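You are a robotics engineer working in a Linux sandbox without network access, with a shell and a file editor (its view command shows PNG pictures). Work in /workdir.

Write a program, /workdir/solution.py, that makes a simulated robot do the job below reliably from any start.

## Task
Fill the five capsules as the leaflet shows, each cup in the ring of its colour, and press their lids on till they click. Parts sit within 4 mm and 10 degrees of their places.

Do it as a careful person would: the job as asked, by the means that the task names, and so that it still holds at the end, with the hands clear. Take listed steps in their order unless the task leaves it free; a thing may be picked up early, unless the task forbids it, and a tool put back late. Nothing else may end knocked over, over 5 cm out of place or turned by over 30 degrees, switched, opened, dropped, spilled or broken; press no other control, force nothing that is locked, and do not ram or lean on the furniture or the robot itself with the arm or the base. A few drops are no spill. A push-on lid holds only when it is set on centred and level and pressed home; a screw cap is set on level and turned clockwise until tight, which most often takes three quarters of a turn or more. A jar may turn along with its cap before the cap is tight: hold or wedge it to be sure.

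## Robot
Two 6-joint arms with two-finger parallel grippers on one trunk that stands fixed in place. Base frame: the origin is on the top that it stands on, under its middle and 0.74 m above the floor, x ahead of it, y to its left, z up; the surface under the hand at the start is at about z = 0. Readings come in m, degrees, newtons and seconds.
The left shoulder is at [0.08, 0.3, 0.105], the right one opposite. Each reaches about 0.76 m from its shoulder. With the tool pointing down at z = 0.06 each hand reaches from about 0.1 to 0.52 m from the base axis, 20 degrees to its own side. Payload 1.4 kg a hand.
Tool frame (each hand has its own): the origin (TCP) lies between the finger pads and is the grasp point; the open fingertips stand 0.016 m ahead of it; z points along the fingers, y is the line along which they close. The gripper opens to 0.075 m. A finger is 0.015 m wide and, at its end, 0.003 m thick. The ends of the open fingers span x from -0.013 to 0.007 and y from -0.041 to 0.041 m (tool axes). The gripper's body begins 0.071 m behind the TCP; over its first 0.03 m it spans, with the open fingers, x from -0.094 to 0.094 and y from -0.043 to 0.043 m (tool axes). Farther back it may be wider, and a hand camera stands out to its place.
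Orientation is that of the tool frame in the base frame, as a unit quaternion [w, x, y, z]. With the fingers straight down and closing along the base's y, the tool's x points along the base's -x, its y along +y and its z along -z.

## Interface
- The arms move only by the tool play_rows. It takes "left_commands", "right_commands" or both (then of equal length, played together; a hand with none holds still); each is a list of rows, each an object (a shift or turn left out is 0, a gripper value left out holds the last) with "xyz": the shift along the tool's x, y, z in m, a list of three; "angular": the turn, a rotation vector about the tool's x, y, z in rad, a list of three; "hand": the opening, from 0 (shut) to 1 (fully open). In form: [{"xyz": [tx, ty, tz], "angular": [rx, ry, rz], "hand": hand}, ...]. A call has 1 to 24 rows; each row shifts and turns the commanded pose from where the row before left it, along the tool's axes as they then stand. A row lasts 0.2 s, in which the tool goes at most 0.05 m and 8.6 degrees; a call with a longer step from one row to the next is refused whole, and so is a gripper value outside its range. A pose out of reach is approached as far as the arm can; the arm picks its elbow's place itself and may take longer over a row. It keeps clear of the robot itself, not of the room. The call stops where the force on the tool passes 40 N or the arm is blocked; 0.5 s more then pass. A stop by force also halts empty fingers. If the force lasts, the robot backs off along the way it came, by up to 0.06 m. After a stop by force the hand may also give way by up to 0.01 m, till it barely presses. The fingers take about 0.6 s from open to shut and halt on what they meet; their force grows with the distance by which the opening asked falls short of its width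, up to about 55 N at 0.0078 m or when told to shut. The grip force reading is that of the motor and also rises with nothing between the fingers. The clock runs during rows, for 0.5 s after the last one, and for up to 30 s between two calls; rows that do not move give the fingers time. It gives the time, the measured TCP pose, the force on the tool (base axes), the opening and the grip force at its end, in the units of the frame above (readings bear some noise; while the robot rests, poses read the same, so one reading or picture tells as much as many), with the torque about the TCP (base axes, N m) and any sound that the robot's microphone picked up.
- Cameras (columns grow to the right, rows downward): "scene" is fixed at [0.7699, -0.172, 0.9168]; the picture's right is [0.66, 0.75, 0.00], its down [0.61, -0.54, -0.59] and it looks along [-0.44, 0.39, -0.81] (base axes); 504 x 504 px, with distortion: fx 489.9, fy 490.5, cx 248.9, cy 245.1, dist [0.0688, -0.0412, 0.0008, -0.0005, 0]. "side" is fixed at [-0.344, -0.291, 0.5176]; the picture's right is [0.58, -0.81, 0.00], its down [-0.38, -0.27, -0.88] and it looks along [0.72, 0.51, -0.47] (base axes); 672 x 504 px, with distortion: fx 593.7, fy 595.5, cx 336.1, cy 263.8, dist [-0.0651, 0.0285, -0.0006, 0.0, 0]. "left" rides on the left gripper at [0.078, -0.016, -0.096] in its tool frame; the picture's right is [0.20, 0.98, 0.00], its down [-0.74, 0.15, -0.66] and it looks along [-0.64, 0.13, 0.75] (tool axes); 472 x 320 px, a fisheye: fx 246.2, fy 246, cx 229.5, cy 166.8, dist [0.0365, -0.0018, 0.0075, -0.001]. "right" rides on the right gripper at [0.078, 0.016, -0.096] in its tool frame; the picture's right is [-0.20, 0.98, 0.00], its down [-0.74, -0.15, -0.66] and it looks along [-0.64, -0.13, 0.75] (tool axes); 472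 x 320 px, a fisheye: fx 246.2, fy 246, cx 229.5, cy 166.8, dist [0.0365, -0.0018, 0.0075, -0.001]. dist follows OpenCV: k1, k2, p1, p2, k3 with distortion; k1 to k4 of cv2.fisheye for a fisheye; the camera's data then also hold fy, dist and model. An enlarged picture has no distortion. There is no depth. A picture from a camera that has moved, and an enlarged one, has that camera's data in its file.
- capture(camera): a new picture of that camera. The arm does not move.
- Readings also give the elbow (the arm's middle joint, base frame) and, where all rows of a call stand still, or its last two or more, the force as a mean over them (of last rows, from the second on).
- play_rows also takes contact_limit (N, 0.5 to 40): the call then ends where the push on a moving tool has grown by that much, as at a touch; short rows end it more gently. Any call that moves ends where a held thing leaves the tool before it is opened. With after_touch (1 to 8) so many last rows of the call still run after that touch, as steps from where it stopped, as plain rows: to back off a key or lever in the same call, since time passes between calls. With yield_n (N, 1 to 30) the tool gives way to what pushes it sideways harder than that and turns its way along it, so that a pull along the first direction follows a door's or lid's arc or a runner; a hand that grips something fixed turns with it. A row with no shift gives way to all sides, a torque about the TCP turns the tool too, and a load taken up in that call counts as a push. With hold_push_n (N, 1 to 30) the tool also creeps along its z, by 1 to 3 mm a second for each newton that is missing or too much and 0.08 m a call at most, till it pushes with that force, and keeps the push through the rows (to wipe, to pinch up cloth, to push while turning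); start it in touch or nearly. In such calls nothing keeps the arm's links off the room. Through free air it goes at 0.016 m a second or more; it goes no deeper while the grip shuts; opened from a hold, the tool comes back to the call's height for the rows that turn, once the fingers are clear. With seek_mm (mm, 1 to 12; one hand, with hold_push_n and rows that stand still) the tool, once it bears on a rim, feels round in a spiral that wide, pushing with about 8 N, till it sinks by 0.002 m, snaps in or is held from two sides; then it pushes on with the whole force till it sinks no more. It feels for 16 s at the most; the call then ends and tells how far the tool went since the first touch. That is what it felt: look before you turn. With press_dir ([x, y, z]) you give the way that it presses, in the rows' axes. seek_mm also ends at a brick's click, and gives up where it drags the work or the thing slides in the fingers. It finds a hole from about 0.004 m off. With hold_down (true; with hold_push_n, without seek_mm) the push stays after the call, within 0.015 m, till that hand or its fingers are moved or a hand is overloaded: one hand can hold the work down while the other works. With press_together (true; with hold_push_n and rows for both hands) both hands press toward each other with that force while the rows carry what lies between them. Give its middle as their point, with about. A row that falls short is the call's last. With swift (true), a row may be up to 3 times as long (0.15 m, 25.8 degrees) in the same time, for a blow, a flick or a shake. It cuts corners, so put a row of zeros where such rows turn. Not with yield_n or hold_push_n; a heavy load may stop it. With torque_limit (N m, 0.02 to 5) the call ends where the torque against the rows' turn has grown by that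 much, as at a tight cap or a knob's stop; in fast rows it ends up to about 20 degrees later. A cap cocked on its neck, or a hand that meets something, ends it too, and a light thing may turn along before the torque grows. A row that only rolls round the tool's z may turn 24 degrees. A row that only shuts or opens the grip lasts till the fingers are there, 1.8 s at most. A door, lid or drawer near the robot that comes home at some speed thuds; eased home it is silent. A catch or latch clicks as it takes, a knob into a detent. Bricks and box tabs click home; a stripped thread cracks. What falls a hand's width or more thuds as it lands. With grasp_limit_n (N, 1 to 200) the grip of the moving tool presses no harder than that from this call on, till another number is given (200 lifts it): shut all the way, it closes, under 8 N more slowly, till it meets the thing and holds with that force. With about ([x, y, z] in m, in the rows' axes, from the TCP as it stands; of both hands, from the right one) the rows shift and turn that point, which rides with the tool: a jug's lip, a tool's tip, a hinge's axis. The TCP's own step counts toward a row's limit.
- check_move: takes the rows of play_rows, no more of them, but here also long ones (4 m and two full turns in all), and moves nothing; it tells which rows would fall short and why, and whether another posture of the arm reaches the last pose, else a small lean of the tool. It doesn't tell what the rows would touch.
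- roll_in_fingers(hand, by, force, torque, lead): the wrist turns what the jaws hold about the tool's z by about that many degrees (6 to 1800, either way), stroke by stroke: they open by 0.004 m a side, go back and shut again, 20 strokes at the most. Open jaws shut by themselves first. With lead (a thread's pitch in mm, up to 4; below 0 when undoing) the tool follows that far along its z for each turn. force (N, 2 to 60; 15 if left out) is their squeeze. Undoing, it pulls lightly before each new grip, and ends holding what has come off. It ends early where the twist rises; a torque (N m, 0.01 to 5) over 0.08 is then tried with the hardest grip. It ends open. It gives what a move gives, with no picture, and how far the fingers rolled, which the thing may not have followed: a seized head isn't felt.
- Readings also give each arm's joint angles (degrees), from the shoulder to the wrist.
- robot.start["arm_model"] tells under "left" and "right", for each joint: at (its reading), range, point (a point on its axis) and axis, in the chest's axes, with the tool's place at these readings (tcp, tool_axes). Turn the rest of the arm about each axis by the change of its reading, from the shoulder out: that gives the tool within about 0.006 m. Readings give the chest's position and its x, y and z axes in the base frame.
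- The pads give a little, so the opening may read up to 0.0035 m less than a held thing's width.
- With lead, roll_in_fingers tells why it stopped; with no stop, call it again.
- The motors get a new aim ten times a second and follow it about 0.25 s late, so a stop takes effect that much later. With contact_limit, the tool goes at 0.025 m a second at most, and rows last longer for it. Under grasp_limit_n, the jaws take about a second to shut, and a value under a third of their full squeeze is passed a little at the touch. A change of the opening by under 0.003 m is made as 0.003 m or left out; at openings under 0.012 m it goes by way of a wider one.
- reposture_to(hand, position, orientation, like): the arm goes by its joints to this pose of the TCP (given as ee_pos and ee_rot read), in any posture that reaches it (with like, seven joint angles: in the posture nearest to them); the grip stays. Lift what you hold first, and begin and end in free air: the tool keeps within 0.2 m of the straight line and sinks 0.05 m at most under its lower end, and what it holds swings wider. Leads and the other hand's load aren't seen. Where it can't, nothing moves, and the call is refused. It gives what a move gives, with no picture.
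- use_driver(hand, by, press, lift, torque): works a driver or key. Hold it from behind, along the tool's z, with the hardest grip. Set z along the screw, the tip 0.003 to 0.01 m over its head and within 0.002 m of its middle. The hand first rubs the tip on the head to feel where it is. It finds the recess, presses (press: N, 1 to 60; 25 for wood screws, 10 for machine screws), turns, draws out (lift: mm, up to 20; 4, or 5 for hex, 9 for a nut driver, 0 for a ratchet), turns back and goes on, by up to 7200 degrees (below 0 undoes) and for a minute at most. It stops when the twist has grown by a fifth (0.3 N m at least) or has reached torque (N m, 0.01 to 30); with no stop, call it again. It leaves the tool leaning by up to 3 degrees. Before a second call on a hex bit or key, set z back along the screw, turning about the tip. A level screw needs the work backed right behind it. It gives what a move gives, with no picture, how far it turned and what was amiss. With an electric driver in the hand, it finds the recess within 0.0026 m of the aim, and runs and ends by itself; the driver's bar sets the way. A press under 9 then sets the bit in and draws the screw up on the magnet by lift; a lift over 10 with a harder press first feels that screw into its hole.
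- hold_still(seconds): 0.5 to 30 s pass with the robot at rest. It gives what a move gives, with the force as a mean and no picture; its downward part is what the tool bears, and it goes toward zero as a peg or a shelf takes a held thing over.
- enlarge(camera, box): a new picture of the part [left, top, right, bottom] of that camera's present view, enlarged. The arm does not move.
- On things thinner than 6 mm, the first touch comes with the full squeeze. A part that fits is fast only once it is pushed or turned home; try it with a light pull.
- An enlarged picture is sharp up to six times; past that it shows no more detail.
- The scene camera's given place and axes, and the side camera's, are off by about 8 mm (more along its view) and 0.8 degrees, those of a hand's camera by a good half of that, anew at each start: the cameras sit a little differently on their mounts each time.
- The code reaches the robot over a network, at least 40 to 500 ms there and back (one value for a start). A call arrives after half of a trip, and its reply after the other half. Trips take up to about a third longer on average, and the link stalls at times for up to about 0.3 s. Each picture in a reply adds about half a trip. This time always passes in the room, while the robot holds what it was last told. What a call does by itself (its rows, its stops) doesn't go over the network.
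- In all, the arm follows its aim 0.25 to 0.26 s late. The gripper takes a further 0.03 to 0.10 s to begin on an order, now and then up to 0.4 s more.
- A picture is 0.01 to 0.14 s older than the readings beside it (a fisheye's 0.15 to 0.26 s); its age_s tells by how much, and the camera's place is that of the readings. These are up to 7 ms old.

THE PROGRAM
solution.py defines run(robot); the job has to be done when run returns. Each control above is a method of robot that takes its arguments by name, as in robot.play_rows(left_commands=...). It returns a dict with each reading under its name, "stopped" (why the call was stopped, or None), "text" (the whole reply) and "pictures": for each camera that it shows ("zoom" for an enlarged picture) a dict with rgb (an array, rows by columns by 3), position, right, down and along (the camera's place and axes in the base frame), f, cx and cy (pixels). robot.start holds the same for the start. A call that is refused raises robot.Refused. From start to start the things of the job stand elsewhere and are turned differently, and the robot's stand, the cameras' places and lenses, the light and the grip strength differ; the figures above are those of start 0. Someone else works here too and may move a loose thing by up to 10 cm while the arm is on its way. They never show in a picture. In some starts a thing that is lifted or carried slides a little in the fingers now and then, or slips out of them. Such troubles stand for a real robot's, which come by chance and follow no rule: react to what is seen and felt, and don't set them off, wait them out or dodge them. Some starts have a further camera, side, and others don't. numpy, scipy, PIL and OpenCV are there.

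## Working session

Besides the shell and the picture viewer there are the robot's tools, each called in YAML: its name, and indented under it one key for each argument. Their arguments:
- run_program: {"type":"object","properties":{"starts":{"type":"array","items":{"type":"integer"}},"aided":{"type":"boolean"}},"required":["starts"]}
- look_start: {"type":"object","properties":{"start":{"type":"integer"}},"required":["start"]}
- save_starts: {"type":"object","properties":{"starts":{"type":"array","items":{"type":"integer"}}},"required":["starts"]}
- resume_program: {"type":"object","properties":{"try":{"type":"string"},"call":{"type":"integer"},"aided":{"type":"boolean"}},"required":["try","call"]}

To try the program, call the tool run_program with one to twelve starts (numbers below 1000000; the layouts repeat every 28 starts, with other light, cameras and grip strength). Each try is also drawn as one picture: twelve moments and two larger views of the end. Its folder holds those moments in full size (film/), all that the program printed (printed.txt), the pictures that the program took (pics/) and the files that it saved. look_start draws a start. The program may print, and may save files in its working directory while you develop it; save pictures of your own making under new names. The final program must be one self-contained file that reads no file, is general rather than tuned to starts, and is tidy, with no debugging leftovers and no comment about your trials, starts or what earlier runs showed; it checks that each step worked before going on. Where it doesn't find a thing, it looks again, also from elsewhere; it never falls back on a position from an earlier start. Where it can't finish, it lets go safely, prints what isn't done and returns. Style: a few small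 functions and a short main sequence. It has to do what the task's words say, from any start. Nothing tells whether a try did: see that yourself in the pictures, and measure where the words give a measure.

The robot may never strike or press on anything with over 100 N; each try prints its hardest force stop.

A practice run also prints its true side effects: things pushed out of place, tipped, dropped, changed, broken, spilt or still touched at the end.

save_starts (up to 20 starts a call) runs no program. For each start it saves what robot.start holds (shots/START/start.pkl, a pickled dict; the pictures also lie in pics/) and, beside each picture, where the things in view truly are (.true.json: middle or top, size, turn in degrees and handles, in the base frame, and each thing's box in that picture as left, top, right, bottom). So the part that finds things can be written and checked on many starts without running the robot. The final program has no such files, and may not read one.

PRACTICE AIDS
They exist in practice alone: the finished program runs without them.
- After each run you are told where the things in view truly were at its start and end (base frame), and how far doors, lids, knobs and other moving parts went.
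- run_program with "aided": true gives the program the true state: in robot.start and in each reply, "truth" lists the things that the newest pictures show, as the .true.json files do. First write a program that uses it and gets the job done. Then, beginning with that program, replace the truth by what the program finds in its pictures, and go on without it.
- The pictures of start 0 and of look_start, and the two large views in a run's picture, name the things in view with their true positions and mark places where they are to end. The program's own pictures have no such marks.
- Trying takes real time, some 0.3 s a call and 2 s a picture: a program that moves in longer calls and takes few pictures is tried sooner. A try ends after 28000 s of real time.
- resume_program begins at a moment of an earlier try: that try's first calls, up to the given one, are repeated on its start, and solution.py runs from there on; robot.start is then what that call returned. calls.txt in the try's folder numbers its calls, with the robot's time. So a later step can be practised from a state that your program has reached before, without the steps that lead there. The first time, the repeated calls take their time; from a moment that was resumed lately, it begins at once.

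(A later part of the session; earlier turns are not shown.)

```bash
cd /workdir && cat p3_job.py
```

```text
# ---------------------------------------------------------------- finding the parts

CLOSE_BOX, WIDE_BOX, FINGER_BOX = [101, 0, 361, 260], [76, 0, 396, 320], [131, 50, 331, 250]
SIDE_BOXES = [[11, 0, 271, 260], [191, 0, 451, 260]]
TRAVEL_HEIGHT = 0.13
STEP_UNITS = np.repeat([MM, np.radians(1)], 3)


def standing_doubt(shift, yaw):
    return doubt_of((shift, shift, 0.01), (0.01, 0.01, yaw))


class Cell:
    """The arm, its camera and what is known of the parts."""

    def __init__(self, robot):
        self.robot, self.arm = robot, Arm(robot)
        self.rings = {colour: Thing(f'{colour} ring', colour, SHAPES['ring'], PLATE) for colour in LEAFLET}
        self.cups = {colour: Thing(f'{colour} cup', colour, SHAPES['cup']) for colour in LEAFLET}
        self.toys = {colour: Thing(toy, TOY_COLOURS[toy], SHAPES[toy]) for colour, toy in LEAFLET.items()}
        self.lids = [Thing('lid', 'white', SHAPES['lid']) for _ in LEAFLET]
        self.things = [*self.rings.values(), *self.cups.values(), *self.lids, *self.toys.values()]
        self.doubt = block_diag(*[FIXED] * len(self.things), doubt_of((1, 1, 15), (5, 5, 1)))   # the camera comes last
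        self.lid_of, self.spots, self.faults, self.looked_from = {}, [], [], self.arm.pose
        self.held = self.hold = self.origin = self.white = self.mount = None

    def shot(self, box):
        return self.robot.enlarge(camera='left', box=box)['pictures']['zoom']

    def around_shoulder(self, azimuth, height):
        centre = self.arm.points[0] * (1, 1, 0)
        return pose_of(centre + about_z(azimuth) @ (0.3, 0, height), hand_axes(azimuth, 0))

    def calibrate(self):
        """Find the camera's colour cast, and its place on the hand by the outline of the fingers."""
        for azimuth in (30, 45, 15):
            self.arm.go(self.around_shoulder(azimuth, 0.12))
            shot = self.shot(FINGER_BOX)
            self.white = white_of(shot['rgb'])
            view = View(shot, self.white)
            view.pose = np.linalg.inv(self.arm.read_pose()) @ view.pose
            tips = Thing('fingertips', 'dark', Shape(finger_shape(self.arm.opening).parts[::3], 0, 0), pose=np.eye(4))
            fit(view, [tips], block_diag(FIXED, doubt_of(8, 0.5)), [], (60, 60, 40, 40, 20, 20, 10, 10, 6, 4, 3, 3))
            self.mount = view.pose
            if tips.match > 0.75:
                return
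        raise Trouble("the fingers can't be made out in the hand camera")

    def view(self, box):
        """A new picture, with the camera where it is expected."""
        view = View(self.shot(box), self.white)
        view.pose = self.arm.pose @ self.mount
        view.hand = self.fingers_in(view)
        if self.held:
            self.held.pose = self.tool_of(view) @ self.hold
            view.hand = np.minimum(view.hand, distance_map(view, self.held, 0, 5))
        return view

    def tool_of(self, view):
        return view.pose @ np.linalg.inv(self.mount)

    def fingers_in(self, view):
        fingers = Thing('fingers', 'dark', finger_shape(self.arm.opening), pose=self.tool_of(view))
        return distance_map(view, fingers, 0, 4)

    def standing(self):
        """The things whose place is known, but for the held one and the toys that are in their cups."""
        return [thing for thing in self.things
                if thing.pose is not None and thing is not self.held and not (thing.settled and thing.shape.drop)]

    def seen_in(self, view):
        return [thing for thing in self.standing() if in_view(view, thing)]

    def holder_yaw(self):
        left, right = self.rings['green'].pose, self.rings['blue'].pose
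        return 0 if left is None or right is None else bearing(right[:3, 3] - left[:3, 3])

    def slots(self, *things):
        """The rows that things have in the covariance; None stands for the camera."""
        return np.concatenate([6 * [*self.things, None].index(thing) + np.arange(6) for thing in things])

    def loosen(self, doubt, *things):
        self.doubt[np.ix_(self.slots(*things), self.slots(*things))] += doubt

    def note(self, thing, doubt, support=None):
        """A thing has a new place: it shares the errors of its support, and has some of its own."""
        for side in (self.doubt, self.doubt.T):
            side[self.slots(thing)] = side[self.slots(support)] if support else 0
        self.loosen(doubt, thing)

    def loosen_holder(self):
        """The holder may have slid, with all that is in it."""
        group = [thing for thing in self.standing() if thing.settled]
        offsets = [thing.position - group[0].position for thing in group]
        ways = np.vstack([[(1, 0, -y), (0, 1, x), (0, 0, 0), (0, 0, 0), (0, 0, 0), (0, 0, 1)] for x, y, _ in offsets])
        ways = ways * (1.5 * MM, 1.5 * MM, np.radians(0.7))
        self.loosen(ways @ ways.T, *group)

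    def look(self, box=CLOSE_BOX, refit_held=True):
        """Take a picture and bring the hand's pose and those of the parts in view up to date."""
        view = self.view(box)
        moved = difference(self.arm.pose, self.looked_from)
        stray = 0.15 + 0.25 * np.sqrt(size(*moved[:3]) / MM + 3 * np.degrees(size(*moved[3:])))
        self.loosen(doubt_of(stray * np.array([1, 1, 0.6]), stray / 4), None)
        for thing in self.seen_in(view):
            self.loosen(FIXED if thing.shape is SHAPES['ring'] and thing.settled else standing_doubt(0.1, 2), thing)
        registered = self.register(view, (2 + 3 * stray) * MM) or self.register(view, 0.04, True)
        if self.search_doubtful(view):
            registered |= self.register(view, 2 * MM)
        if registered:
            self.arm.learn(self.tool_of(view))
        self.looked_from = self.arm.pose
        if self.held:
            self.held.pose = self.tool_of(view) @ self.hold
            if not self.grips(self.held):
                raise Trouble(f'the {self.held.name} has slipped out')
            if refit_held:
                self.follow_held(view)
        return view

    def register(self, view, reach, astray=False):
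        """Fit the camera and the known things to a picture together, and keep that if it fits well."""
        things, seen = self.standing(), self.seen_in(view)
        if len(seen) < 1 + astray:
            return False
        block = np.ix_(*[self.slots(*things, None)] * 2)
        before, doubt = [(item, item.pose) for item in [view] + things], self.doubt[block]
        doubt[-6:, -6:] += astray * doubt_of(15, 2)
        shift = -best_shift(view, seen, Scenery(view, seen), reach)
        doubt = fit(view, things, doubt, seen, (16, 12, 8, 6, 4, 3, 3), shift)
        agreeing = [thing for thing in seen if thing.match > 0.4 and thing.shown > 0.2]
        if len(agreeing) > astray and sum(t.shown for t in agreeing) > 0.45 * sum(t.shown for t in seen):
            self.doubt[block] = (doubt + doubt.T) / 2
            return True
        for item, pose in before:
            item.pose = pose
        return False

    def search_doubtful(self, view):
        """Search the picture for the things that are missing or don't fit it well; tells whether any was found."""
        doubtful = {thing: (thing.pose, thing.cover) for thing in self.seen_in(view)
                    if not thing.settled and thing.shown > 0.6 and thing.match < 0.45}
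        for thing in doubtful:
            thing.pose = None
        found, board = False, board_in(view)
        for thing in self.things:
            if thing.pose is None and not thing.settled:
                search(view, thing, self.seen_in(view), board, self.holder_yaw())
                if thing.pose is not None:
                    self.note(thing, standing_doubt(10, 20))
                    found = True
                elif thing in doubtful and doubtful[thing][1] > 0.6:
                    thing.pose, thing.match = doubtful[thing][0], 0
                    self.loosen(standing_doubt(2, 10), thing)
            if thing.pose is not None and thing.floor == BOARD and self.under_holder(thing.position):
                thing.pose = None
        return found

    def under_holder(self, position):
        rings = [ring for ring in self.rings.values() if ring.pose is not None]
        return any(size(*(ring.position - position)[:2]) < 0.05 for ring in rings)

    def follow_held(self, view):
        """Refit the held thing, which may have slid down or swivelled; a picture tells little of its distance."""
        thing, tool, view.hand = self.held, self.tool_of(view), self.fingers_in(view)
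        behind = [other for other in self.seen_in(view) if distance_to(view, other) > distance_to(view, thing)]
        lever = np.eye(6)
        lever[:3, 3:] = np.cross(thing.pose[:3, :3] @ thing.shape.grip * MM + (0, 0, 2 * MM), np.eye(3)).T
        for shift, angle, needed in (((0.1, 0.5, 1), (0.7, 0.3), 0.45), ((1, 1, 5), (15, 1), 0.6)):
            doubt = doubt_of(shift, (thing.shape.roll, *angle), about_z(yaw_of(tool)))
            fit(view, [thing], block_diag(lever @ doubt @ lever.T, FIXED), behind, (14, 10, 6, 4, 3, 3))
            if thing.match > needed:
                self.hold = np.linalg.inv(tool) @ thing.pose
                return
            thing.pose = tool @ self.hold

    def find_board(self):
        """Points along the middle of the board, from a sweep of wide pictures."""
        ground = np.stack(np.meshgrid(np.arange(-0.1, 0.8, 0.005), np.arange(-0.45, 0.9, 0.005), [BOARD]), -1)[:, :, 0]
        wood = np.zeros(ground.shape[:2], bool)
        for azimuth in (10, -30, -70):
            self.arm.go(self.around_shoulder(azimuth, 0.16))
            view = self.view(WIDE_BOX)
            wood |= (sample(view.masks['wood'], view.project(ground)) > 0.5) & (view.local(ground)[..., 2] > 0.05)
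        count, labels, stats, _ = cv2.connectedComponentsWithStats(np.uint8(wood))
        if count < 2:
            raise Trouble("the board isn't in sight")
        points = ground[labels == 1 + stats[1:, cv2.CC_STAT_AREA].argmax()]
        middle = points.mean(0)
        axis = np.linalg.svd(points - middle, full_matrices=False)[2][0]
        first, last = np.percentile((points - middle) @ axis, [8, 92])
        spots = [middle + axis * along for along in np.linspace(first, last, int((last - first) / 0.11) + 2)]
        self.spots = sorted(spots, key=self.arm.azimuth)

    def look_at(self, spot, outward=0, boxes=(WIDE_BOX,)):
        shoulder, heading = self.arm.points[0] * (1, 1, 0), self.arm.azimuth(spot)
        radius = np.clip(np.linalg.norm((spot - shoulder)[:2]) + outward, 0.22, 0.51)
        position = shoulder + about_z(heading) @ (radius, 0, TRAVEL_HEIGHT)
        self.arm.go(self.arm.within_reach(pose_of(position, hand_axes(heading, 5))))
        for box in boxes:
            self.look(box)

    def measure_backlash(self):
        """Come to one pose from both sides and see how the hand's true place differs."""
        arm = self.arm
        joints, loose = arm.joints(), [0, 3, 4, 5]
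        for side in (1, -1):
            arm.follow([joints + np.radians(side * offset) for offset in (1, 2, 2, 1, 0.4, 0)])
            self.look()
        scale = np.array([1, 1, 1, 0.3, 0.3, 0.3])
        jacobian, gap = arm.forward(joints)[1] * scale[:, None], (arm.errors[-2] - arm.errors[-1]) * scale
        arm.backlash[loose] = np.clip(np.linalg.lstsq(jacobian[:, loose], gap)[0], 0, np.radians(0.8))

    def survey(self):
        """Find the holder, which sets the frame for all else, then the loose parts."""
        self.find_board()
        self.look_at(self.spots[len(self.spots) // 2], -0.02)
        for ring in self.rings.values():
            self.locate(ring)
        middle = np.mean([ring.position for ring in self.rings.values()], axis=0)
        for outward in (-0.03, 0):
            self.look_at(middle, outward, [CLOSE_BOX])
        self.measure_backlash()
        for ring in self.rings.values():
            ring.settled = True
        self.find_board()
        nearest = int(np.argmin([size(*spot - middle) for spot in self.spots]))
        for spot in self.spots[nearest::-1] + self.spots[nearest:]:
            self.look_at(spot, -0.015)

    def locate(self, thing):
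        """Look along the board, beginning near by, and then beside it, till the thing's place is known."""
        for outward, boxes in ((-0.015, [WIDE_BOX]), (-0.06, SIDE_BOXES), (0.04, SIDE_BOXES)):
            here = self.arm.pose[:3, 3]
            for spot in sorted(self.spots, key=lambda spot: np.linalg.norm(spot - here)):
                if thing.pose is not None:
                    return
                self.look_at(spot, outward, boxes)
        if thing.pose is None:
            raise Trouble(f"the {thing.name} can't be found")

    def inspect(self, thing, goal):
        """Look at a cup or lid that was let go; returns the step from its goal to it, in mm and degrees."""
        view = self.look()
        thing.pose = goal
        best_fit(view, thing, [goal], doubt_of((2, 2, 1), (6, 6, 1)), self.seen_in(view), 0.2)
        if thing.match < 0.4:
            self.lose(thing)
        return difference(thing.place, goal) / STEP_UNITS

    def inspect_toy(self, toy, cup, goal):
        """The same for a toy, which has to show in the mouth of its cup."""
        azimuth = self.arm.azimuth(cup.position)
        above = pose_of(cup.position + about_z(azimuth) @ [0.035, 0, 0.09], hand_axes(azimuth, 0))
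        self.arm.go(self.arm.within_reach(above))
        view = self.look()
        mouth = cv2.fillConvexPoly(np.zeros_like(view.hand), np.int32(silhouettes(view, cup)[-1][2]), 1)
        if (mouth * view.masks[toy.colour] * (view.hand > 1)).sum() < 0.03 * mouth.sum():
            self.lose(toy)
        top, known = replace(toy, shape=toy.shape.top(), pose=toy.place), self.seen_in(view)
        position = top.position + best_shift(view, [top], Scenery(view, known), 0.009)
        poses = turned_poses(top, position, yaw_of(goal))
        best_fit(view, top, poses, doubt_of((3, 3, 0.3), (0.3, 0.3, 15)), known, 0.3)
        return difference(top.pose, goal) / STEP_UNITS if top.match > 0.3 else np.full(6, np.inf)

    def lose(self, thing):
        thing.pose, thing.floor, thing.settled = None, BOARD, False

    # ------------------------------------------------------------ handling

    def clearance(self, tool, opening, apart_from):
        """The least gap between the fingers or the camera at this pose and the things that stand around."""
        side = opening / MM / 2
        fingers = [(x, y * (side + thick), 16 - up) for y in (-1, 1)
                   for up, back, thick in ((0, -5, 3), (12, -15, 5), (24, -25, 7)) for x in (7, back / 2, back)]
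        points = placed(tool, np.array(fingers + [(94, y, -80) for y in (-40, -16, 10)]) * MM)
        gaps = [np.maximum(np.linalg.norm((points - thing.position)[:, :2], axis=1) - thing.shape.radius * MM,
                           points[:, 2] - thing.position[2] - thing.shape.height * MM).min()
                for thing in self.standing() if thing is not apart_from]
        return min(gaps + [1])

    def plan_grasp(self, thing, goal):
        """The tool's pose in the thing's frame: within reach at both ends, clear of neighbours, facing outward."""
        shape, options = thing.shape, []
        for heading in shape.headings:
            for tilt in range(12 if shape.radius > 20 else 20, 44, 3):
                axes = hand_axes(heading, tilt)
                grasp = pose_of((shape.grip - axes @ (0.8, 0, 16)) * MM, axes)
                off = abs(wrapped(yaw_of(thing.place) + heading - self.arm.azimuth(thing.position)))
                gap = self.clearance(thing.place @ grasp, open_width(thing), thing)
                options += [(off / 8 + tilt + 4 * max(0, 7 - gap / MM), grasp)] if gap > -2 * MM else []
        for _, grasp in sorted(options, key=lambda option: option[0]):
            ends = [thing.place @ grasp] + ([goal @ grasp] if shape.symmetry else [])
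            if all(self.arm.reaches(raised(end, up)) for end in ends for up in (0.025, 0)):
                return grasp
        raise Trouble(f"the {thing.name} can't be reached")

    def travel(self, target, height=TRAVEL_HEIGHT):
        """Up, across and to above a pose."""
        self.arm.anchor()
        here = self.arm.pose
        stops = [here] if np.linalg.norm(difference(target, here)[:2]) > 0.02 and here[2, 3] < height - 0.015 else []
        self.arm.go(*[self.arm.within_reach(raised(pose, height - pose[2, 3])) for pose in stops + [target]])

    def steer(self, target, tolerance, looks=3, refit_held=True):
        """Go to a pose given as a function of what is seen, looking and correcting till the hand is there."""
        for _ in range(looks):
            aim = target()
            self.arm.settle(aim, tolerance)
            self.look(refit_held=refit_held)
            if distance(target(), aim) > 12 * MM:
                raise Trouble('a part has moved')
            if distance(target(), self.arm.pose) < 1.3 * tolerance:
                break

    def pick(self, thing, goal):
        if self.held is thing:
            return
        self.locate(thing)
        self.arm.grip(open_width(thing))
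        self.travel(thing.place @ self.plan_grasp(thing, goal()))
        view = self.look()
        if thing.shape.symmetry and thing.shown > 0.6:
            poses = turned_poses(thing, thing.position, self.holder_yaw())
            best_fit(view, thing, poses, standing_doubt(3, 20), self.seen_in(view), 0.5)
            self.loosen(standing_doubt(0.3, 5), thing)
        grasp = self.plan_grasp(thing, goal())
        if np.linalg.norm(weighed(thing.place, difference(thing.place @ grasp, self.arm.pose))[[0, 1, 5]]) > 20 * MM:
            self.travel(thing.place @ grasp)
            self.look()
        above = (thing.shape.height - thing.shape.grip[2] + 8) * MM
        self.steer(lambda: raised(thing.place @ grasp, above), 2 * MM)
        if thing.shown > 0.6 and thing.match < 0.25:
            raise Trouble(f"the {thing.name} can't be made out")
        self.steer(lambda: thing.place @ grasp, (0.7 if thing.shape.drop else 1.2) * MM, 4)
        self.arm.grip(0, thing.shape.force)
        if not self.grips(thing):
            raise Trouble(f"the fingers didn't get hold of the {thing.name}")
        self.take(thing)

    def take(self, thing):
        """The fingers have shut on a thing, which squares and centres it; see how they hold it before it is lifted."""
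        heading = yaw_of(self.arm.pose)
        turned = wrapped(heading - yaw_of(thing.place), 360 / len(thing.shape.headings))
        thing.pose = expected = pose_of(thing.position, about_z(yaw_of(thing.place) + turned))
        self.loosen(doubt_of((0.5, 1.5, 0.01), (0.01, 0.01, 1), about_z(heading)), thing)
        self.look()
        if thing.pose is None or distance(thing.pose, expected) > 4 * MM:
            thing.pose = expected
        self.held, self.hold, self.origin = thing, np.linalg.inv(self.arm.pose) @ thing.pose, thing.pose

    def grips(self, thing):
        return -8 < self.arm.opening / MM - thing.shape.width < 3

    def carry(self, goal, above, tolerance):
        """Bring the held thing to stand over its goal; returns the function that gives the tool's pose there."""
        def tool(height):
            pose = goal()
            if not self.held.shape.symmetry:
                heading = self.arm.azimuth(pose[:3, 3]) + 180 - yaw_of(np.linalg.inv(self.hold))
                pose = pose_of(pose[:3, 3], about_z(heading))
            return raised(pose, height) @ np.linalg.inv(self.hold)
        self.travel(tool(0))
        self.look()
        self.steer(lambda: tool(above), tolerance, 4)
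        return tool

    def release(self, gap, pose, support):
        self.arm.grip(self.arm.opening + gap, 1)
        self.rest_on(self.held, pose, support)
        self.held = None
        self.loosen_holder()

    def rest_on(self, thing, pose, support):
        thing.floor, thing.pose = pose[2, 3], pose
        self.note(thing, standing_doubt(0.4, 5), support)

    def rise(self, height, pace=0.012):
        self.arm.go(self.arm.within_reach(raised(self.arm.pose, height)), pace=pace)

    def recover(self):
        """After a trouble: see whether the fingers still hold something, and get clear of the parts."""
        if self.held and not self.grips(self.held):
            self.lose(self.held)
            self.held = None
        if not self.held:
            self.arm.grip(min(self.arm.opening + 0.008, FULL_OPENING))
        self.travel(self.arm.pose)
        self.look()

    def put_back(self):
        """Set the held thing down where it was taken."""
        pose = self.origin @ np.linalg.inv(self.hold)
        self.travel(pose)
        self.steer(lambda: raised(pose, 0.015), 2 * MM)
        self.arm.go(raised(pose, 0.001), pace=0.004, free=False)
        self.arm.ease_grip()
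        self.release(0.009, self.origin, None)
        self.rise(0.035)

    def clear_off(self):
        """End with empty fingers, high over the parts."""
        for _ in range(3):
            with suppress(Trouble):
                self.recover()
                if self.held:
                    self.put_back()
                return


def open_width(thing):
    return (thing.shape.width + 11) * MM


def size(*parts):
    return float(np.linalg.norm(parts))


# ---------------------------------------------------------------- the leaflet's steps

def set_cup(cell, colour):
    cup, ring, arm = cell.cups[colour], cell.rings[colour], cell.arm

    def goal():
        return pose_of(ring.position)
    cell.pick(cup, goal)
    tool = cell.carry(goal, 0.012, 1 * MM)
    arm.go(tool(0.003), pace=0.004, free=False)
    arm.press(tool(0), ring.position, [0, 1, 1, 1])
    arm.anchor()
    arm.ease_grip()
    cell.release(0.009, goal(), ring)
    cell.rise(0.035)
    x, y, z, roll, pitch, _ = cell.inspect(cup, goal())
    if size(x, y) > 3 or z > 3 or size(roll, pitch) > 7:
        raise Trouble(f"the {cup.name} isn't down in its ring")
    cell.rest_on(cup, goal(), ring)
    cup.settled = True


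def place_in(cell, toy, cup):
    """Where a toy belongs: in the middle of its cup, lined up with the holder."""
    yaw = yaw_of(toy.place)
    yaw += wrapped(cell.holder_yaw() - yaw, toy.shape.symmetry) if toy.shape.symmetry else 0
    return pose_of(cup.position + (0, 0, CUP_FLOOR), about_z(yaw))


def lower_toy(cell, toy, cup):
    arm, goal = cell.arm, lambda: place_in(cell, toy, cup)
    cell.pick(toy, goal)
    tool = cell.carry(goal, 0.03, 1 * MM)
    hover = max(toy.shape.drop, 4) * MM
    arm.go(tool(hover), pace=0.004, free=False)
    cell.look(refit_held=False)
    if distance(tool(hover), arm.pose) > 1.1 * MM:
        cell.steer(lambda: tool(hover), 0.8 * MM, refit_held=False)
    if toy.shape.drop < 0:
        arm.trim(tool(toy.shape.drop * MM), free=False)
    arm.ease_grip()
    if not toy.shape.symmetry:      # a ball rolls off at the least push, so the fingers only slacken at first
        arm.grip(arm.opening + 0.0006, 1)
    cell.release(0.0032, goal(), cup)
    toy.settled = True
    cell.rise(0.010, 0.004)
    for change in (-0.004, 0.004):  # frees the cup, should it hang on the opened fingers
        arm.grip(arm.opening + change, 1)
    cell.rise(0.025)


def roll_ball(cell, ball, cup, offset, start=None):
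    """Bear lightly on the ball with the shut fingertips and draw them over the middle; it follows half as far."""
    arm, axes = cell.arm, upright_hand(cell.arm, cup.position + (0, 0, 0.05))
    start = offset if start is None else start

    def tips(share, height):
        top = place_in(cell, ball, cup)[:3, 3] + (0, 0, ball.shape.height * MM + height) + start + (share - 1) * offset
        return pose_of(top - axes @ (0.001, 0, 0.016), axes)
    arm.grip(0)
    cell.steer(lambda: tips(1.3, 0.008), 1 * MM)
    arm.go(tips(1.3, -0.0025), tips(-0.7, -0.0025), tips(-0.7, 0.008), pace=0.002, free=False)
    cell.rise(0.02)


def upright_hand(arm, position):
    return arm.within_reach(pose_of(position, hand_axes(arm.azimuth(position), 3)))[:3, :3]


def put_toy(cell, colour):
    toy, cup = cell.toys[colour], cell.cups[colour]
    if not toy.settled:
        lower_toy(cell, toy, cup)
    for may_roll in (True, True, True, False):
        x, y, _, _, _, turned = cell.inspect_toy(toy, cup, place_in(cell, toy, cup))
        if not (may_roll and toy.shape is SHAPES['ball'] and 2.5 < size(x, y) < 10):
            break
        roll_ball(cell, toy, cup, np.array([x, y, 0]) * MM)
    if size(x, y) > 4 or abs(turned) > 10 and toy.shape.symmetry:
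        cell.faults.append(f"the {toy.name} is in its cup, but doesn't sit in the middle or is turned")


def set_lid(cell, lid, cup):
    """The lid is let go just over the lip and centres itself; guided down, it would jolt the cup and the toy."""
    def goal():
        return pose_of(cup.position + (0, 0, LID_SEAT))
    cell.pick(lid, goal)
    tool = cell.carry(goal, 0.010, 1.5 * MM)
    cell.arm.ease_grip()
    cell.steer(lambda: tool(0.0065), 0.6 * MM, 4)
    cell.release(0.009, goal(), cup)
    cell.rise(0.035)
    check_lid(cell, lid, cup)


def check_lid(cell, lid, cup):
    seat, lid.settled = pose_of(cup.position + (0, 0, LID_SEAT)), False
    x, y, _, roll, pitch, _ = cell.inspect(lid, seat)
    if size(x, y) > 2.5 or size(roll, pitch) > 6:
        raise Trouble(f"the lid doesn't sit level on the {cup.name}")
    cell.rest_on(lid, seat, cup)
    lid.settled = True


def press_lid(cell, lid, cup):
    arm, top = cell.arm, lid.position + (0, 0, lid.shape.height * MM)
    axes = upright_hand(arm, top + (0, 0, 0.025))

    def on_top(height):
        return pose_of(top + (0, 0, height) - axes @ (0.003, 0, 0.016), axes)
    arm.grip(0)
    cell.steer(lambda: on_top(0.008), 1.2 * MM)
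    arm.go(on_top(0.002), pace=0.004, free=False)
    for force in (8, 14, 18, 21, 25, 29, 34):
        arm.press(on_top(0), top, np.linspace(0 if force == 8 else force - 3, force, 3).tolist() + [force] * 2)
        if arm.clicked and force > 15:
            break
    arm.press(on_top(0), top, np.linspace(force, 0, 6))
    arm.anchor()
    cell.rise(0.03)
    if not arm.clicked:
        check_lid(cell, lid, cup)
        raise Trouble(f"the lid didn't click on the {cup.name}")
    arm.clicked = False


def close_capsule(cell, colour):
    cup = cell.cups[colour]
    if colour not in cell.lid_of:
        spare = [lid for lid in cell.lids if lid not in cell.lid_of.values()]
        cell.lid_of[colour] = max(spare, key=lambda lid: 0 if lid.pose is None else size(*lid.position - cup.position))
    lid = cell.lid_of[colour]
    if not lid.settled:
        set_lid(cell, lid, cup)
    press_lid(cell, lid, cup)


def attempt(cell, step, colour):
    """Try a step up to three times; tells whether it worked."""
    for retry in (False, True, True):
        try:
            if retry:
                cell.recover()
            step(cell, colour)
            return True
        except Trouble as trouble:
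            print(f'{step.__name__}, {colour}: {trouble}')
    cell.clear_off()
    return False


def fill_capsules(cell, to_do):
    """Work through the steps, from the farthest ring to the nearest; to_do keeps each capsule's open steps."""
    colours = sorted(to_do, key=lambda colour: -size(*cell.rings[colour].position - cell.arm.points[0]))
    for step in STEPS:
        for colour in 2 * colours:
            if to_do[colour][:1] == [step] and attempt(cell, step, colour):
                to_do[colour].pop(0)
```

```bash
cd /workdir && cat p1_vision.py
```

```text
"""Fill the five capsules as the leaflet shows: cups into rings, toys into cups, lids pressed on.

The left arm does the job. Its readings are some degrees off, so every move is guided by its hand
camera: outline models of the parts are fitted to each picture, which tells both where the parts
are and where the fingers truly are. Shapes are given in mm, all else in m and degrees.
"""
import itertools
from contextlib import suppress
from dataclasses import dataclass, replace

import cv2
import numpy as np
from scipy.linalg import block_diag
from scipy.spatial.transform import Rotation

LEAFLET = {'pink': 'die', 'blue': 'car', 'green': 'duck', 'yellow': 'ball', 'red': 'star'}
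MM = 0.001
BOARD, PLATE = 0.006, 0.0288          # heights of the board's top and of the holder's plate
CUP_FLOOR, LID_SEAT = 0.0024, 0.0243   # above a cup's foot
FULL_OPENING = 0.075


class Trouble(Exception):
    """A step didn't work out."""


# ---------------------------------------------------------------- geometry

def turn(vector):
    return cv2.Rodrigues(np.asarray(vector, float))[0]


def turn_of(matrix):
    return Rotation.from_matrix(matrix[:3, :3]).as_rotvec()


def about_z(degrees):
    return turn([0, 0, np.radians(degrees)])


def pose_of(position, axes=np.eye(3)):
    pose = np.eye(4)
    pose[:3, :3], pose[:3, 3] = axes, position
    return pose


def nudged(pose, step, pivot=None):
    """The pose shifted by step[:3] and turned by step[3:] about the pivot, in the outer axes."""
    pivot = pose[:3, 3] if pivot is None else pivot
    rotation = turn(step[3:])
    return pose_of(pivot + step[:3] + rotation @ (pose[:3, 3] - pivot), rotation @ pose[:3, :3])


def difference(to, origin):
    """The step that nudges one pose into another."""
    return np.r_[to[:3, 3] - origin[:3, 3], turn_of(to[:3, :3] @ origin[:3, :3].T)]


def raised(pose, height):
    return nudged(pose, np.array([0, 0, height, 0, 0, 0]))


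def placed(pose, points):
    return points @ pose[:3, :3].T + pose[:3, 3]


def yaw_of(pose):
    return np.degrees(np.arctan2(pose[1, 0], pose[0, 0]))


def bearing(vector):
    return np.degrees(np.arctan2(vector[1], vector[0]))


def wrapped(degrees, period=360):
    return (degrees + period / 2) % period - period / 2


def doubt_of(shift, angle, axes=np.eye(3)):
    """The covariance of a pose that may be off by so many mm along these axes and degrees about them."""
    root = block_diag(axes * shift * MM, axes * np.radians(angle))
    return root @ root.T


# ---------------------------------------------------------------- shapes of the parts

def lathe(profile, at=(0, 0, 0), squash=1, count=40):
    angle = np.linspace(0, 2 * np.pi, count, endpoint=False)
    return np.vstack([np.c_[r * np.cos(angle), squash * r * np.sin(angle), np.full(count, z)]
                      for r, z in profile]) + at


def sphere(radius, at):
    return lathe([(radius * np.sin(a), radius * np.cos(a)) for a in np.linspace(0, np.pi, 14)], at, count=28)


def block(size, at, rounding=1.0):
    corners = np.array([(x, y, z) for x in (-1, 1) for y in (-1, 1) for z in (-1, 1)])
    facets = np.maximum(corners[1:], 0) / np.linalg.norm(np.maximum(corners[1:], 0), axis=1)[:, None]
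    return (corners[:, None] * (np.array(size) / 2 + rounding * (facets - 1))).reshape(-1, 3) + at


def star_point(degrees):
    corners = [(x, y, z) for x, y in ((0, 0), (3.9, 5.4), (0, 13.1), (-3.9, 5.4)) for z in (0, 14.3)]
    return np.array(corners) @ about_z(degrees).T


@dataclass
class Shape:
    parts: list                 # (kind of edge, corners of a convex piece)
    radius: float
    height: float
    symmetry: float = 0         # the turn after which it looks the same; 0 if round
    width: float = 0            # between the fingers
    grip: tuple = (0, 0, 0)     # where the middle between the fingertips goes
    headings: tuple = tuple(range(0, 360, 15))
    drop: float = 0             # over a cup's floor where the fingers fit no deeper; below 0 it is set down
    lowest: float = -1          # the outline below this height is too faint to use
    force: float = 15           # of the grip
    roll: float = 0.3           # by which it may roll between the fingers
    face: float = -1            # inside a cup, only what is above this height keeps its own colour

    def top(self):
        parts = [(edge, corners[corners[:, 2] > self.face]) for edge, corners in self.parts]
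        return replace(self, parts=[part for part in parts if len(part[1])])


SHAPES = {
    'ring': Shape([('rim', lathe([(28.36, 0), (28.36, 12.2)])), ('hole', lathe([(24.52, 0)])),
                   ('hole', lathe([(24.52, 11)]))], 28.4, 12.2),
    'cup': Shape([('rim', lathe([(14, 0), (19, 2), (22.5, 6), (23.65, 13), (23.9, 24.3)])),
                  ('lip', lathe([(21.5, 24.3), (21.5, 27.7), (20.5, 29)])), ('mouth', lathe([(18.72, 29)]))],
                 24, 29, width=48, grip=(0, 0, 17), lowest=10.5),
    'lid': Shape([('shell', lathe([(24.1, 0.5), (24.04, 12.2), (23.4, 15), (22.1, 17.4), (20.2, 19.6), (17.6, 21.4),
                                   (14.5, 23), (10.9, 24.3), (7.2, 25.2), (3.5, 25.8), (0, 26.05)]))],
                 24, 26, width=48, grip=(0, 0, 5)),
    'ball': Shape([('rim', sphere(11.88, (0, 0, 11.7)))], 12, 23.6, width=24, grip=(0, 0, 8.5), drop=23, force=4),
    'die': Shape([('rim', block((18.2, 18.2, 18.3), (0, 0, 9.15), 2.1))],
                 11, 18.3, 90, 18, (0, 0, 13), (0, 90, 180, 270), 4.5, face=15.5),
    'car': Shape([('rim', block((24.4, 12, 6.5), (0, 0, 7.15))), ('rim', block((13.4, 11.3, 8.3), (-2.1, 0, 12.15)))],
                 12, 16.3, 360, 13, (-1.5, 0, 12.3), (0, 180), -1, force=4, face=14.5),
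    'duck': Shape([('rim', lathe([(8.6, 0), (11.9, 9), (6.8, 12.6)], (-1.4, 0, 0), 0.765, 24)),
                   ('head', sphere(5.8, (4, 0, 17.2))), ('beak', block((5, 4.9, 1.8), (10.7, 0, 16.5), 0.5))],
                  11, 23, 360, 18, (-1, 0, 6.3), (0, 180), 13, roll=5),
    'star': Shape([('rim', star_point(72 * k)) for k in range(5)],
                  12, 14.3, 72, 25, (0, 0, 8.5), tuple(range(0, 360, 36)), 23, face=14),
}
TOY_COLOURS = {'ball': 'orange', 'die': 'white', 'car': 'red', 'duck': 'yellow', 'star': 'purple'}
HUES = {'red': (-4.5, 13, .45), 'orange': (14, 28, .72), 'yellow': (38, 57, .5), 'green': (62, 150, .25),
        'blue': (218, 256, .3), 'purple': (258, 305, .3), 'pink': (-42, -4.5, .25), 'wood': (18, 38, .22),
        'beak': (10, 32, .64)}
HOLLOW = ('hole', 'mouth')
CUT_BY = {'rim': ('rim', 'lip', 'head', 'beak'), 'head': ('rim', 'beak'), 'beak': ('head',), 'hole': ('hole',)}


def finger_shape(opening):
    """Both fingers in the tool frame; a level is (distance from the tip, back edge, thickness)."""
    levels = [(0, -5.4, 2.5), (24, -25, 6.8), (55, -50, 26), (70, -60, 34)]
    corners = [[(x, opening / MM / 2 + 0.24 + y, 16 - up) for x in (7, back) for y in (0, thick)]
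               for up, back, thick in levels]
    return Shape([('rim', np.array(a + b) * (1, side, 1)) for side in (-1, 1) for a, b in zip(corners, corners[1:])],
                 0, 0)


@dataclass(eq=False)
class Thing:
    name: str
    colour: str
    shape: Shape
    floor: float = BOARD
    pose: np.ndarray = None     # of the middle of its foot; None while its place isn't known
    settled: bool = False       # part of the holder, or seen to be in its place there
    match: float = 0            # share of its outline that the last picture confirmed
    cover: float = 0            # share of its outline along which its colour was seen
    shown: float = 0            # share of its outline that wasn't hidden in it

    @property
    def place(self):
        if self.pose is None:
            raise Trouble(f"the {self.name} isn't where it was")
        return self.pose

    @property
    def position(self):
        return self.place[:3, 3]


# ---------------------------------------------------------------- pictures

def sample(image, pixels):
    pixels = pixels.astype(np.float32)
    return cv2.remap(image, pixels[..., 0], pixels[..., 1], cv2.INTER_LINEAR, borderMode=cv2.BORDER_CONSTANT)


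class View:
    """An enlarged picture of the hand camera, with a mask for each colour and the camera's pose."""

    def __init__(self, shot, white):
        self.image = cv2.GaussianBlur(shot['rgb'].astype(np.float32), (0, 0), 0.8) / np.float32(255 * white)
        hue, saturation, value = cv2.split(cv2.cvtColor(self.image, cv2.COLOR_RGB2HSV))
        masks = {name: ((hue - low) % 360 < high - low) & (saturation > least) & (value > .04)
                 for name, (low, high, least) in HUES.items()}
        masks['white'] = (saturation < .27) & (value > .13)
        masks['milky'] = masks['white'] & (value > .3) & (self.image[..., 2] > 1.05 * self.image[..., 0])
        masks['dark'] = (saturation < .45) & (value < .27)
        self.masks = {name: mask.astype(np.float32) for name, mask in masks.items()}
        self.size, self.focal, self.centre = len(value), shot['f'], np.array([shot['cx'], shot['cy']])
        axes = np.array([shot['right'], shot['down'], shot['along']]).T
        self.pose = pose_of(shot['position'], turn(turn_of(axes)))
        self.hand = np.full((self.size, self.size), 9, np.float32)     # 0 where the hand and its load hide the room

    def pivot(self):
        return placed(self.pose, np.array([0, 0, 0.125]))

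    def local(self, points):
        return (points - self.pose[:3, 3]) @ self.pose[:3, :3]

    def project(self, points):
        local = self.local(points)
        return local[..., :2] / np.maximum(local[..., 2:], 0.02) * self.focal + self.centre


def white_of(rgb):
    """The colour of grey in a picture of the grey fingers."""
    pixels = cv2.blur(rgb.astype(np.float32), (5, 5)).reshape(-1, 3) + 1
    shade = pixels.mean(1)
    tint = pixels / shade[:, None]
    fingers = np.median(tint[shade < np.percentile(shade, 12)], axis=0)
    return np.median(tint[np.abs(tint - fingers).max(1) < 0.06], axis=0)


def within(polygon, pixels, margin):
    side = np.roll(polygon, -1, 0) - polygon
    normal = side[:, ::-1] * (1, -1) / (np.linalg.norm(side, axis=1)[:, None] + 1e-9)
    return (pixels @ normal.T - (polygon * normal).sum(1)).max(1) < margin


def silhouettes(view, thing):
    """For each piece of a thing: its kind of edge and its corners round the outline, in space and in pixels."""
    pieces = []
    for edge, corners in thing.shape.parts:
        points = placed(thing.pose, corners * MM)
        pixels = view.project(points)
        order = cv2.convexHull(pixels.astype(np.float32), returnPoints=False)[:, 0]
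        pieces.append((edge, points[order], pixels[order]))
    return pieces


def covers(view, thing, pixels):
    solid, through = np.zeros(len(pixels), bool), []
    for edge, _, polygon in silhouettes(view, thing):
        if edge == 'hole':
            through.append(within(polygon, pixels, -2))
        else:
            solid |= within(polygon, pixels, 2)
    return solid & ~np.all(through, 0) if through else solid


def distance_map(view, thing, distance, margin):
    """A thing's distance where it covers the picture, else 9; one sees on into a cup's mouth."""
    layer = np.full_like(view.hand, 9)
    for edge, _, pixels in silhouettes(view, thing):
        polygon = np.int32(pixels.round())
        cv2.fillConvexPoly(layer, polygon, {'hole': 9, 'mouth': distance + 0.02}.get(edge, distance))
        if edge not in HOLLOW:
            cv2.polylines(layer, [polygon], True, distance, 2 * margin + 1)
    return layer


class Scenery:
    """Things in a view, and for each pixel how far off the nearest of them is."""

    def __init__(self, view, things):
        self.distances, self.nearest = {thing: distance_to(view, thing) for thing in things}, view.hand.copy()
        for thing, distance in self.distances.items():
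            np.minimum(self.nearest, distance_map(view, thing, distance, 2), out=self.nearest)


def distance_to(view, thing):
    middle = thing.position + (0, 0, thing.shape.height * MM / 2)
    return float(np.linalg.norm(view.local(middle))) + (0.03 if thing.shape is SHAPES['ring'] else 0)


def in_view(view, thing):
    depth = view.local(thing.position)[2]
    return depth > 0.05 and np.abs(view.project(thing.position) - view.size / 2).max() < view.size / 2 + 12 / depth


def along_outline(edge, corners, polygon):
    """Evenly spread points round one piece, and their normals in the picture, which point away from its colour."""
    side = np.roll(polygon, -1, 0) - polygon
    length = np.linalg.norm(side, axis=1) + 1e-9
    run = np.r_[0, np.cumsum(length)]
    along = np.arange(1, run[-1], np.clip(run[-1] / 80, 2.5, 8))
    k = np.searchsorted(run, along) - 1
    points = corners[k] + ((along - run[k]) / length[k])[:, None] * (np.roll(corners, -1, 0) - corners)[k]
    return points, (side[:, ::-1] * (1, -1) / length[:, None])[k] * (-1 if edge in HOLLOW else 1)


def outline(view, thing, scenery):
    """The part of a thing's outline that is neither hidden nor set against its own colour,
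    as a list of (kind of edge, points, normals)."""
    pieces, visible, whole = silhouettes(view, thing), [], 0
    alike = [other for other in scenery.distances if other.colour == thing.colour and other is not thing]
    for edge, corners, polygon in pieces:
        if edge == 'lip':       # too shiny to show a true edge
            continue
        points, normals = along_outline(edge, corners, polygon)
        pixels = view.project(points)
        keep = (points - thing.position) @ thing.pose[:3, 2] > thing.shape.lowest * MM
        for other_edge, _, other in pieces:
            if other is not polygon and other_edge in CUT_BY.get(edge, ()):
                keep &= within(other, pixels, -0.5) if edge == 'hole' else ~within(other, pixels, 0.5)
        whole += keep.sum()
        column, row = np.clip(pixels, 0, view.size - 1).astype(int).T
        keep &= np.abs(pixels - view.size / 2).max(1) < view.size / 2 - 8
        keep &= scenery.nearest[row, column] > scenery.distances.get(thing, distance_to(view, thing)) - 0.001
        for other in alike if edge != 'mouth' else []:
            keep &= ~covers(view, other, pixels + 3 * normals)
        if keep.any():
            visible.append((edge, points[keep], normals[keep]))
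    thing.shown = sum(len(points) for _, points, _ in visible) / max(whole, 1)
    return visible


def find_edges(view, colour, edge, points, normals, reach):
    """How many pixels along each normal the colour's edge truly lies (nan where there is none),
    and whether the colour is there on the inner side."""
    band = int(round(3 * MM * view.focal / view.local(points)[:, 2].mean())) if edge == 'shell' else 0
    steps, count = np.arange(-2 * reach - 12 - band, 2 * reach + 7) / 2, 4 * reach + 1
    line = view.project(points)[:, None] + steps[:, None] * normals[:, None]
    across = (normals[:, ::-1] * (-1.2, 1.2))[:, None]
    shade = sum(sample(view.image, line + k * across) for k in (-1, 0, 1)) / 3
    mask = sample(view.masks['beak' if edge == 'beak' else colour], line)
    inside, outside = np.maximum(mask[:, 6:6 + count], 0.7 * mask[:, :count]), mask[:, -count:]
    outer, inner = shade[:, 14:-4], shade[:, 10:-8]
    change = (outer - inner) / (0.04 + (outer + inner).mean(2, keepdims=True) / 2)
    if edge == 'mouth':
        strength = 1.7 * np.maximum(-change.mean(2), 0)
        inside, outside = np.maximum(inside, outside), 0 * outside
        score = strength * inside
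    else:
        contrast = np.linalg.norm(change, axis=2)
        strength = contrast[:, band:]
        score = strength + contrast[:, :count] / 2 if band else strength
        score = score * inside * (1 - outside * (0.5 if band else 1))
    rows, best = np.arange(len(points)), np.clip(score.argmax(1), 1, count - 2)
    for _ in range(2 if band else 1):
        here = strength[rows, best]
        best = np.clip(best + (strength[rows, best + 1] > here) - (strength[rows, best - 1] > here), 1, count - 2)
    before, peak, after = (strength[rows, best + k] for k in (-1, 0, 1))
    offset = best / 2 - reach + (before - after) / 4 / np.minimum(before - 2 * peak + after, -1e-6)
    offset[(peak < np.maximum(before, after)) | (peak < 0.09) | (score.max(1) < 0.07)] = np.nan
    return offset, inside[:, 2 * reach] > 0.5


EDGE_WEIGHT = 0.2       # of one point of an outline, per square pixel
SWELL = 0.15 * MM       # by which a whole outline may look too wide or too narrow
FIXED = doubt_of(1e-3, 1e-3)


def edge_terms(view, thing, scenery, reach):
    """What the edges near a thing's outline say of its pose and the camera's, as a matrix [curvature | pull]."""
    terms, counts = np.diag([0] * 12 + [SWELL ** -2, 0]), np.array([0, 0, 1e-6])
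    for edge, points, normals in outline(view, thing, scenery):
        offset, coloured = find_edges(view, thing.colour, edge, points, normals, reach)
        weight = np.nan_to_num(EDGE_WEIGHT / (1 + (4 * offset / reach) ** 2))
        local = view.local(points)
        scale = view.focal / local[:, 2:]
        slope = np.c_[normals, -(normals * local[:, :2]).sum(1) / local[:, 2]] * scale @ view.pose[:3, :3].T
        rows = np.c_[slope, np.cross(points - thing.position, slope),
                     -slope, -np.cross(points - view.pivot(), slope), scale, np.nan_to_num(offset)]
        terms += rows.T @ (rows * weight[:, None])
        counts += np.sum(np.abs(offset) < 1.3), coloured.sum(), len(points)
    thing.match, thing.cover = counts[:2] / counts[2]
    return np.delete(terms - np.outer(terms[12], terms[12]) / terms[12, 12], 12, 1)[:12]


def fit(view, things, doubt, known, reaches, shift=(0, 0, 0)):
    """Move things and camera till the outlines lie on the picture's edges, beginning with a shift of the camera.
    Doubt is the covariance of their poses, the camera's last; returns what is left of it."""
    prior, total = np.linalg.inv(doubt), np.r_[np.zeros(len(doubt) - 6), shift, 0, 0, 0]
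    view.pose = nudged(view.pose, total[-6:])
    scenery = Scenery(view, known)
    for reach in reaches:
        curvature, pull = prior.copy(), -prior @ total
        for k, thing in enumerate(things):
            if in_view(view, thing):
                slots, terms = np.r_[6 * k:6 * k + 6, -6:0], edge_terms(view, thing, scenery, reach)
                if reach > 4 or thing.match > 0.25:
                    curvature[np.ix_(slots, slots)] += terms[:, :-1]
                    pull[slots] += terms[:, -1]
        step = np.linalg.solve(curvature, pull)
        total += step
        view.pose = nudged(view.pose, step[-6:], view.pivot())
        for thing, own in zip(things, step.reshape(-1, 6)):
            thing.pose = nudged(thing.pose, own)
        if np.abs(step.reshape(-1, 6)[:, :3]).max() > 1.5 * MM:
            scenery = Scenery(view, known)
    return np.linalg.inv(curvature)


def best_shift(view, things, scenery, reach):
    """The level shift, by reach at most, after which the things' colours fit the picture best."""
    span = np.linspace(-reach, reach, 2 * int(min(reach / MM, 12 + reach / 0.008)) + 1)
    shifts = np.stack(np.meshgrid(span, span, [0]), -1).reshape(-1, 1, 3)
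    score = -3 * np.linalg.norm(shifts[:, 0], axis=1) / reach
    for thing in things:
        mask = cv2.blur(view.masks[seeking_colour(thing)], (5, 5))
        for edge, points, normals in outline(view, thing, scenery):
            if edge != 'mouth':
                pixels = view.project(points[::2] + shifts)
                score += (sample(mask, pixels - 5 * normals[::2]) - sample(mask, pixels + 5 * normals[::2])).sum(1)
    return shifts[score.argmax(), 0]


def seeking_colour(thing):
    return 'milky' if thing.shape is SHAPES['lid'] else thing.colour


def board_in(view):
    """Mask of the wooden board with all that stands on it."""
    wood = cv2.morphologyEx(np.uint8(view.masks['wood']), cv2.MORPH_OPEN, np.ones((3, 3)))
    contours = cv2.findContours(wood, cv2.RETR_EXTERNAL, cv2.CHAIN_APPROX_SIMPLE)[0]
    mask = np.zeros(wood.shape, np.float32)
    if contours:
        least = max(map(cv2.contourArea, contours)) / 8
        cv2.fillConvexPoly(mask, cv2.convexHull(np.vstack([c for c in contours if cv2.contourArea(c) >= least])), 1)
    return mask


def likely_spots(view, thing, mask, region):
    """Places in a region of a thing's floor where a patch of the mask has about its size, the likeliest first."""
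    shape, cell = thing.shape, 2
    span = np.arange(-150, 151) * cell * MM
    ground = np.stack(np.meshgrid(span + view.pose[0, 3], span + view.pose[1, 3], [thing.floor]), -1)[:, :, 0]
    plan = sample(mask, view.project(ground + (0, 0, shape.height * MM / 2)))
    plan *= (view.local(ground)[..., 2] > 0.05) & (np.linalg.norm(view.local(ground), axis=2) < 0.33)
    radius = np.hypot(*np.mgrid[-24:25, -24:25]) * cell
    if shape is SHAPES['ring']:
        on, off = np.abs(radius - 26.5) < 2.5, (radius < 16) | (np.abs(radius - 40) < 3)
    else:
        on, off = radius < 0.65 * shape.radius, np.abs(radius - shape.radius - shape.height / 2 - 3) < 3
    score = cv2.filter2D(plan, -1, on / on.sum() - off / off.sum())
    score = cv2.GaussianBlur(score, (0, 0), 1.5)
    peaks = (score == cv2.dilate(score, np.ones((11, 11)))) & (score > 0.35)
    peaks &= sample(region, view.project(ground)) > 0.5
    return ground[peaks][np.argsort(-score[peaks])][:4]


def best_fit(view, thing, poses, doubt, known, least_shown):
    """Fit a thing from each of these poses and keep the best; one turned like the first wins a near tie."""
    best = (0, 0, 0, None)
    for pose in poses:
        thing.pose = pose
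        fit(view, [thing], block_diag(doubt, FIXED), known, (10, 8, 6, 4, 3, 3))
        score = thing.match - 0.04 * np.linalg.norm(difference(thing.pose, poses[0])[3:])
        if thing.shown > least_shown and score > best[0]:
            best = (score, thing.match, thing.shown, thing.pose)
    _, thing.match, thing.shown, thing.pose = best


def turned_poses(thing, position, yaw):
    turns = sorted(np.arange(-thing.shape.symmetry / 2, thing.shape.symmetry / 2, 18), key=abs)
    return [pose_of(position, about_z(yaw + extra)) for extra in turns or [0]]


def filled(mask):
    contours = cv2.findContours(np.uint8(mask), cv2.RETR_EXTERNAL, cv2.CHAIN_APPROX_SIMPLE)[0]
    return cv2.drawContours(np.zeros(mask.shape, np.float32), contours, -1, 1, -1)


def search(view, thing, known, region, yaw):
    """Look for a thing that stands in a region of the picture; its pose stays None if it isn't there."""
    scenery, poses = Scenery(view, known), []
    mask = view.masks[seeking_colour(thing)] * (scenery.nearest > 8)
    for spot in likely_spots(view, thing, filled(mask) if thing.shape is SHAPES['cup'] else mask, region):
        thing.pose = pose_of(spot, about_z(yaw))
        poses += turned_poses(thing, spot + best_shift(view, [thing], scenery, thing.shape.radius * MM / 2), yaw)
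    best_fit(view, thing, poses, doubt_of((10, 10, 6), (0.1, 0.1, 20)), known, 0.6)
    if thing.match < 0.5:
        thing.pose = None
        return
    ray = thing.position - view.pose[:3, 3]
    thing.pose[:3, 3] += ray * (thing.floor - thing.position[2]) / ray[2]
```

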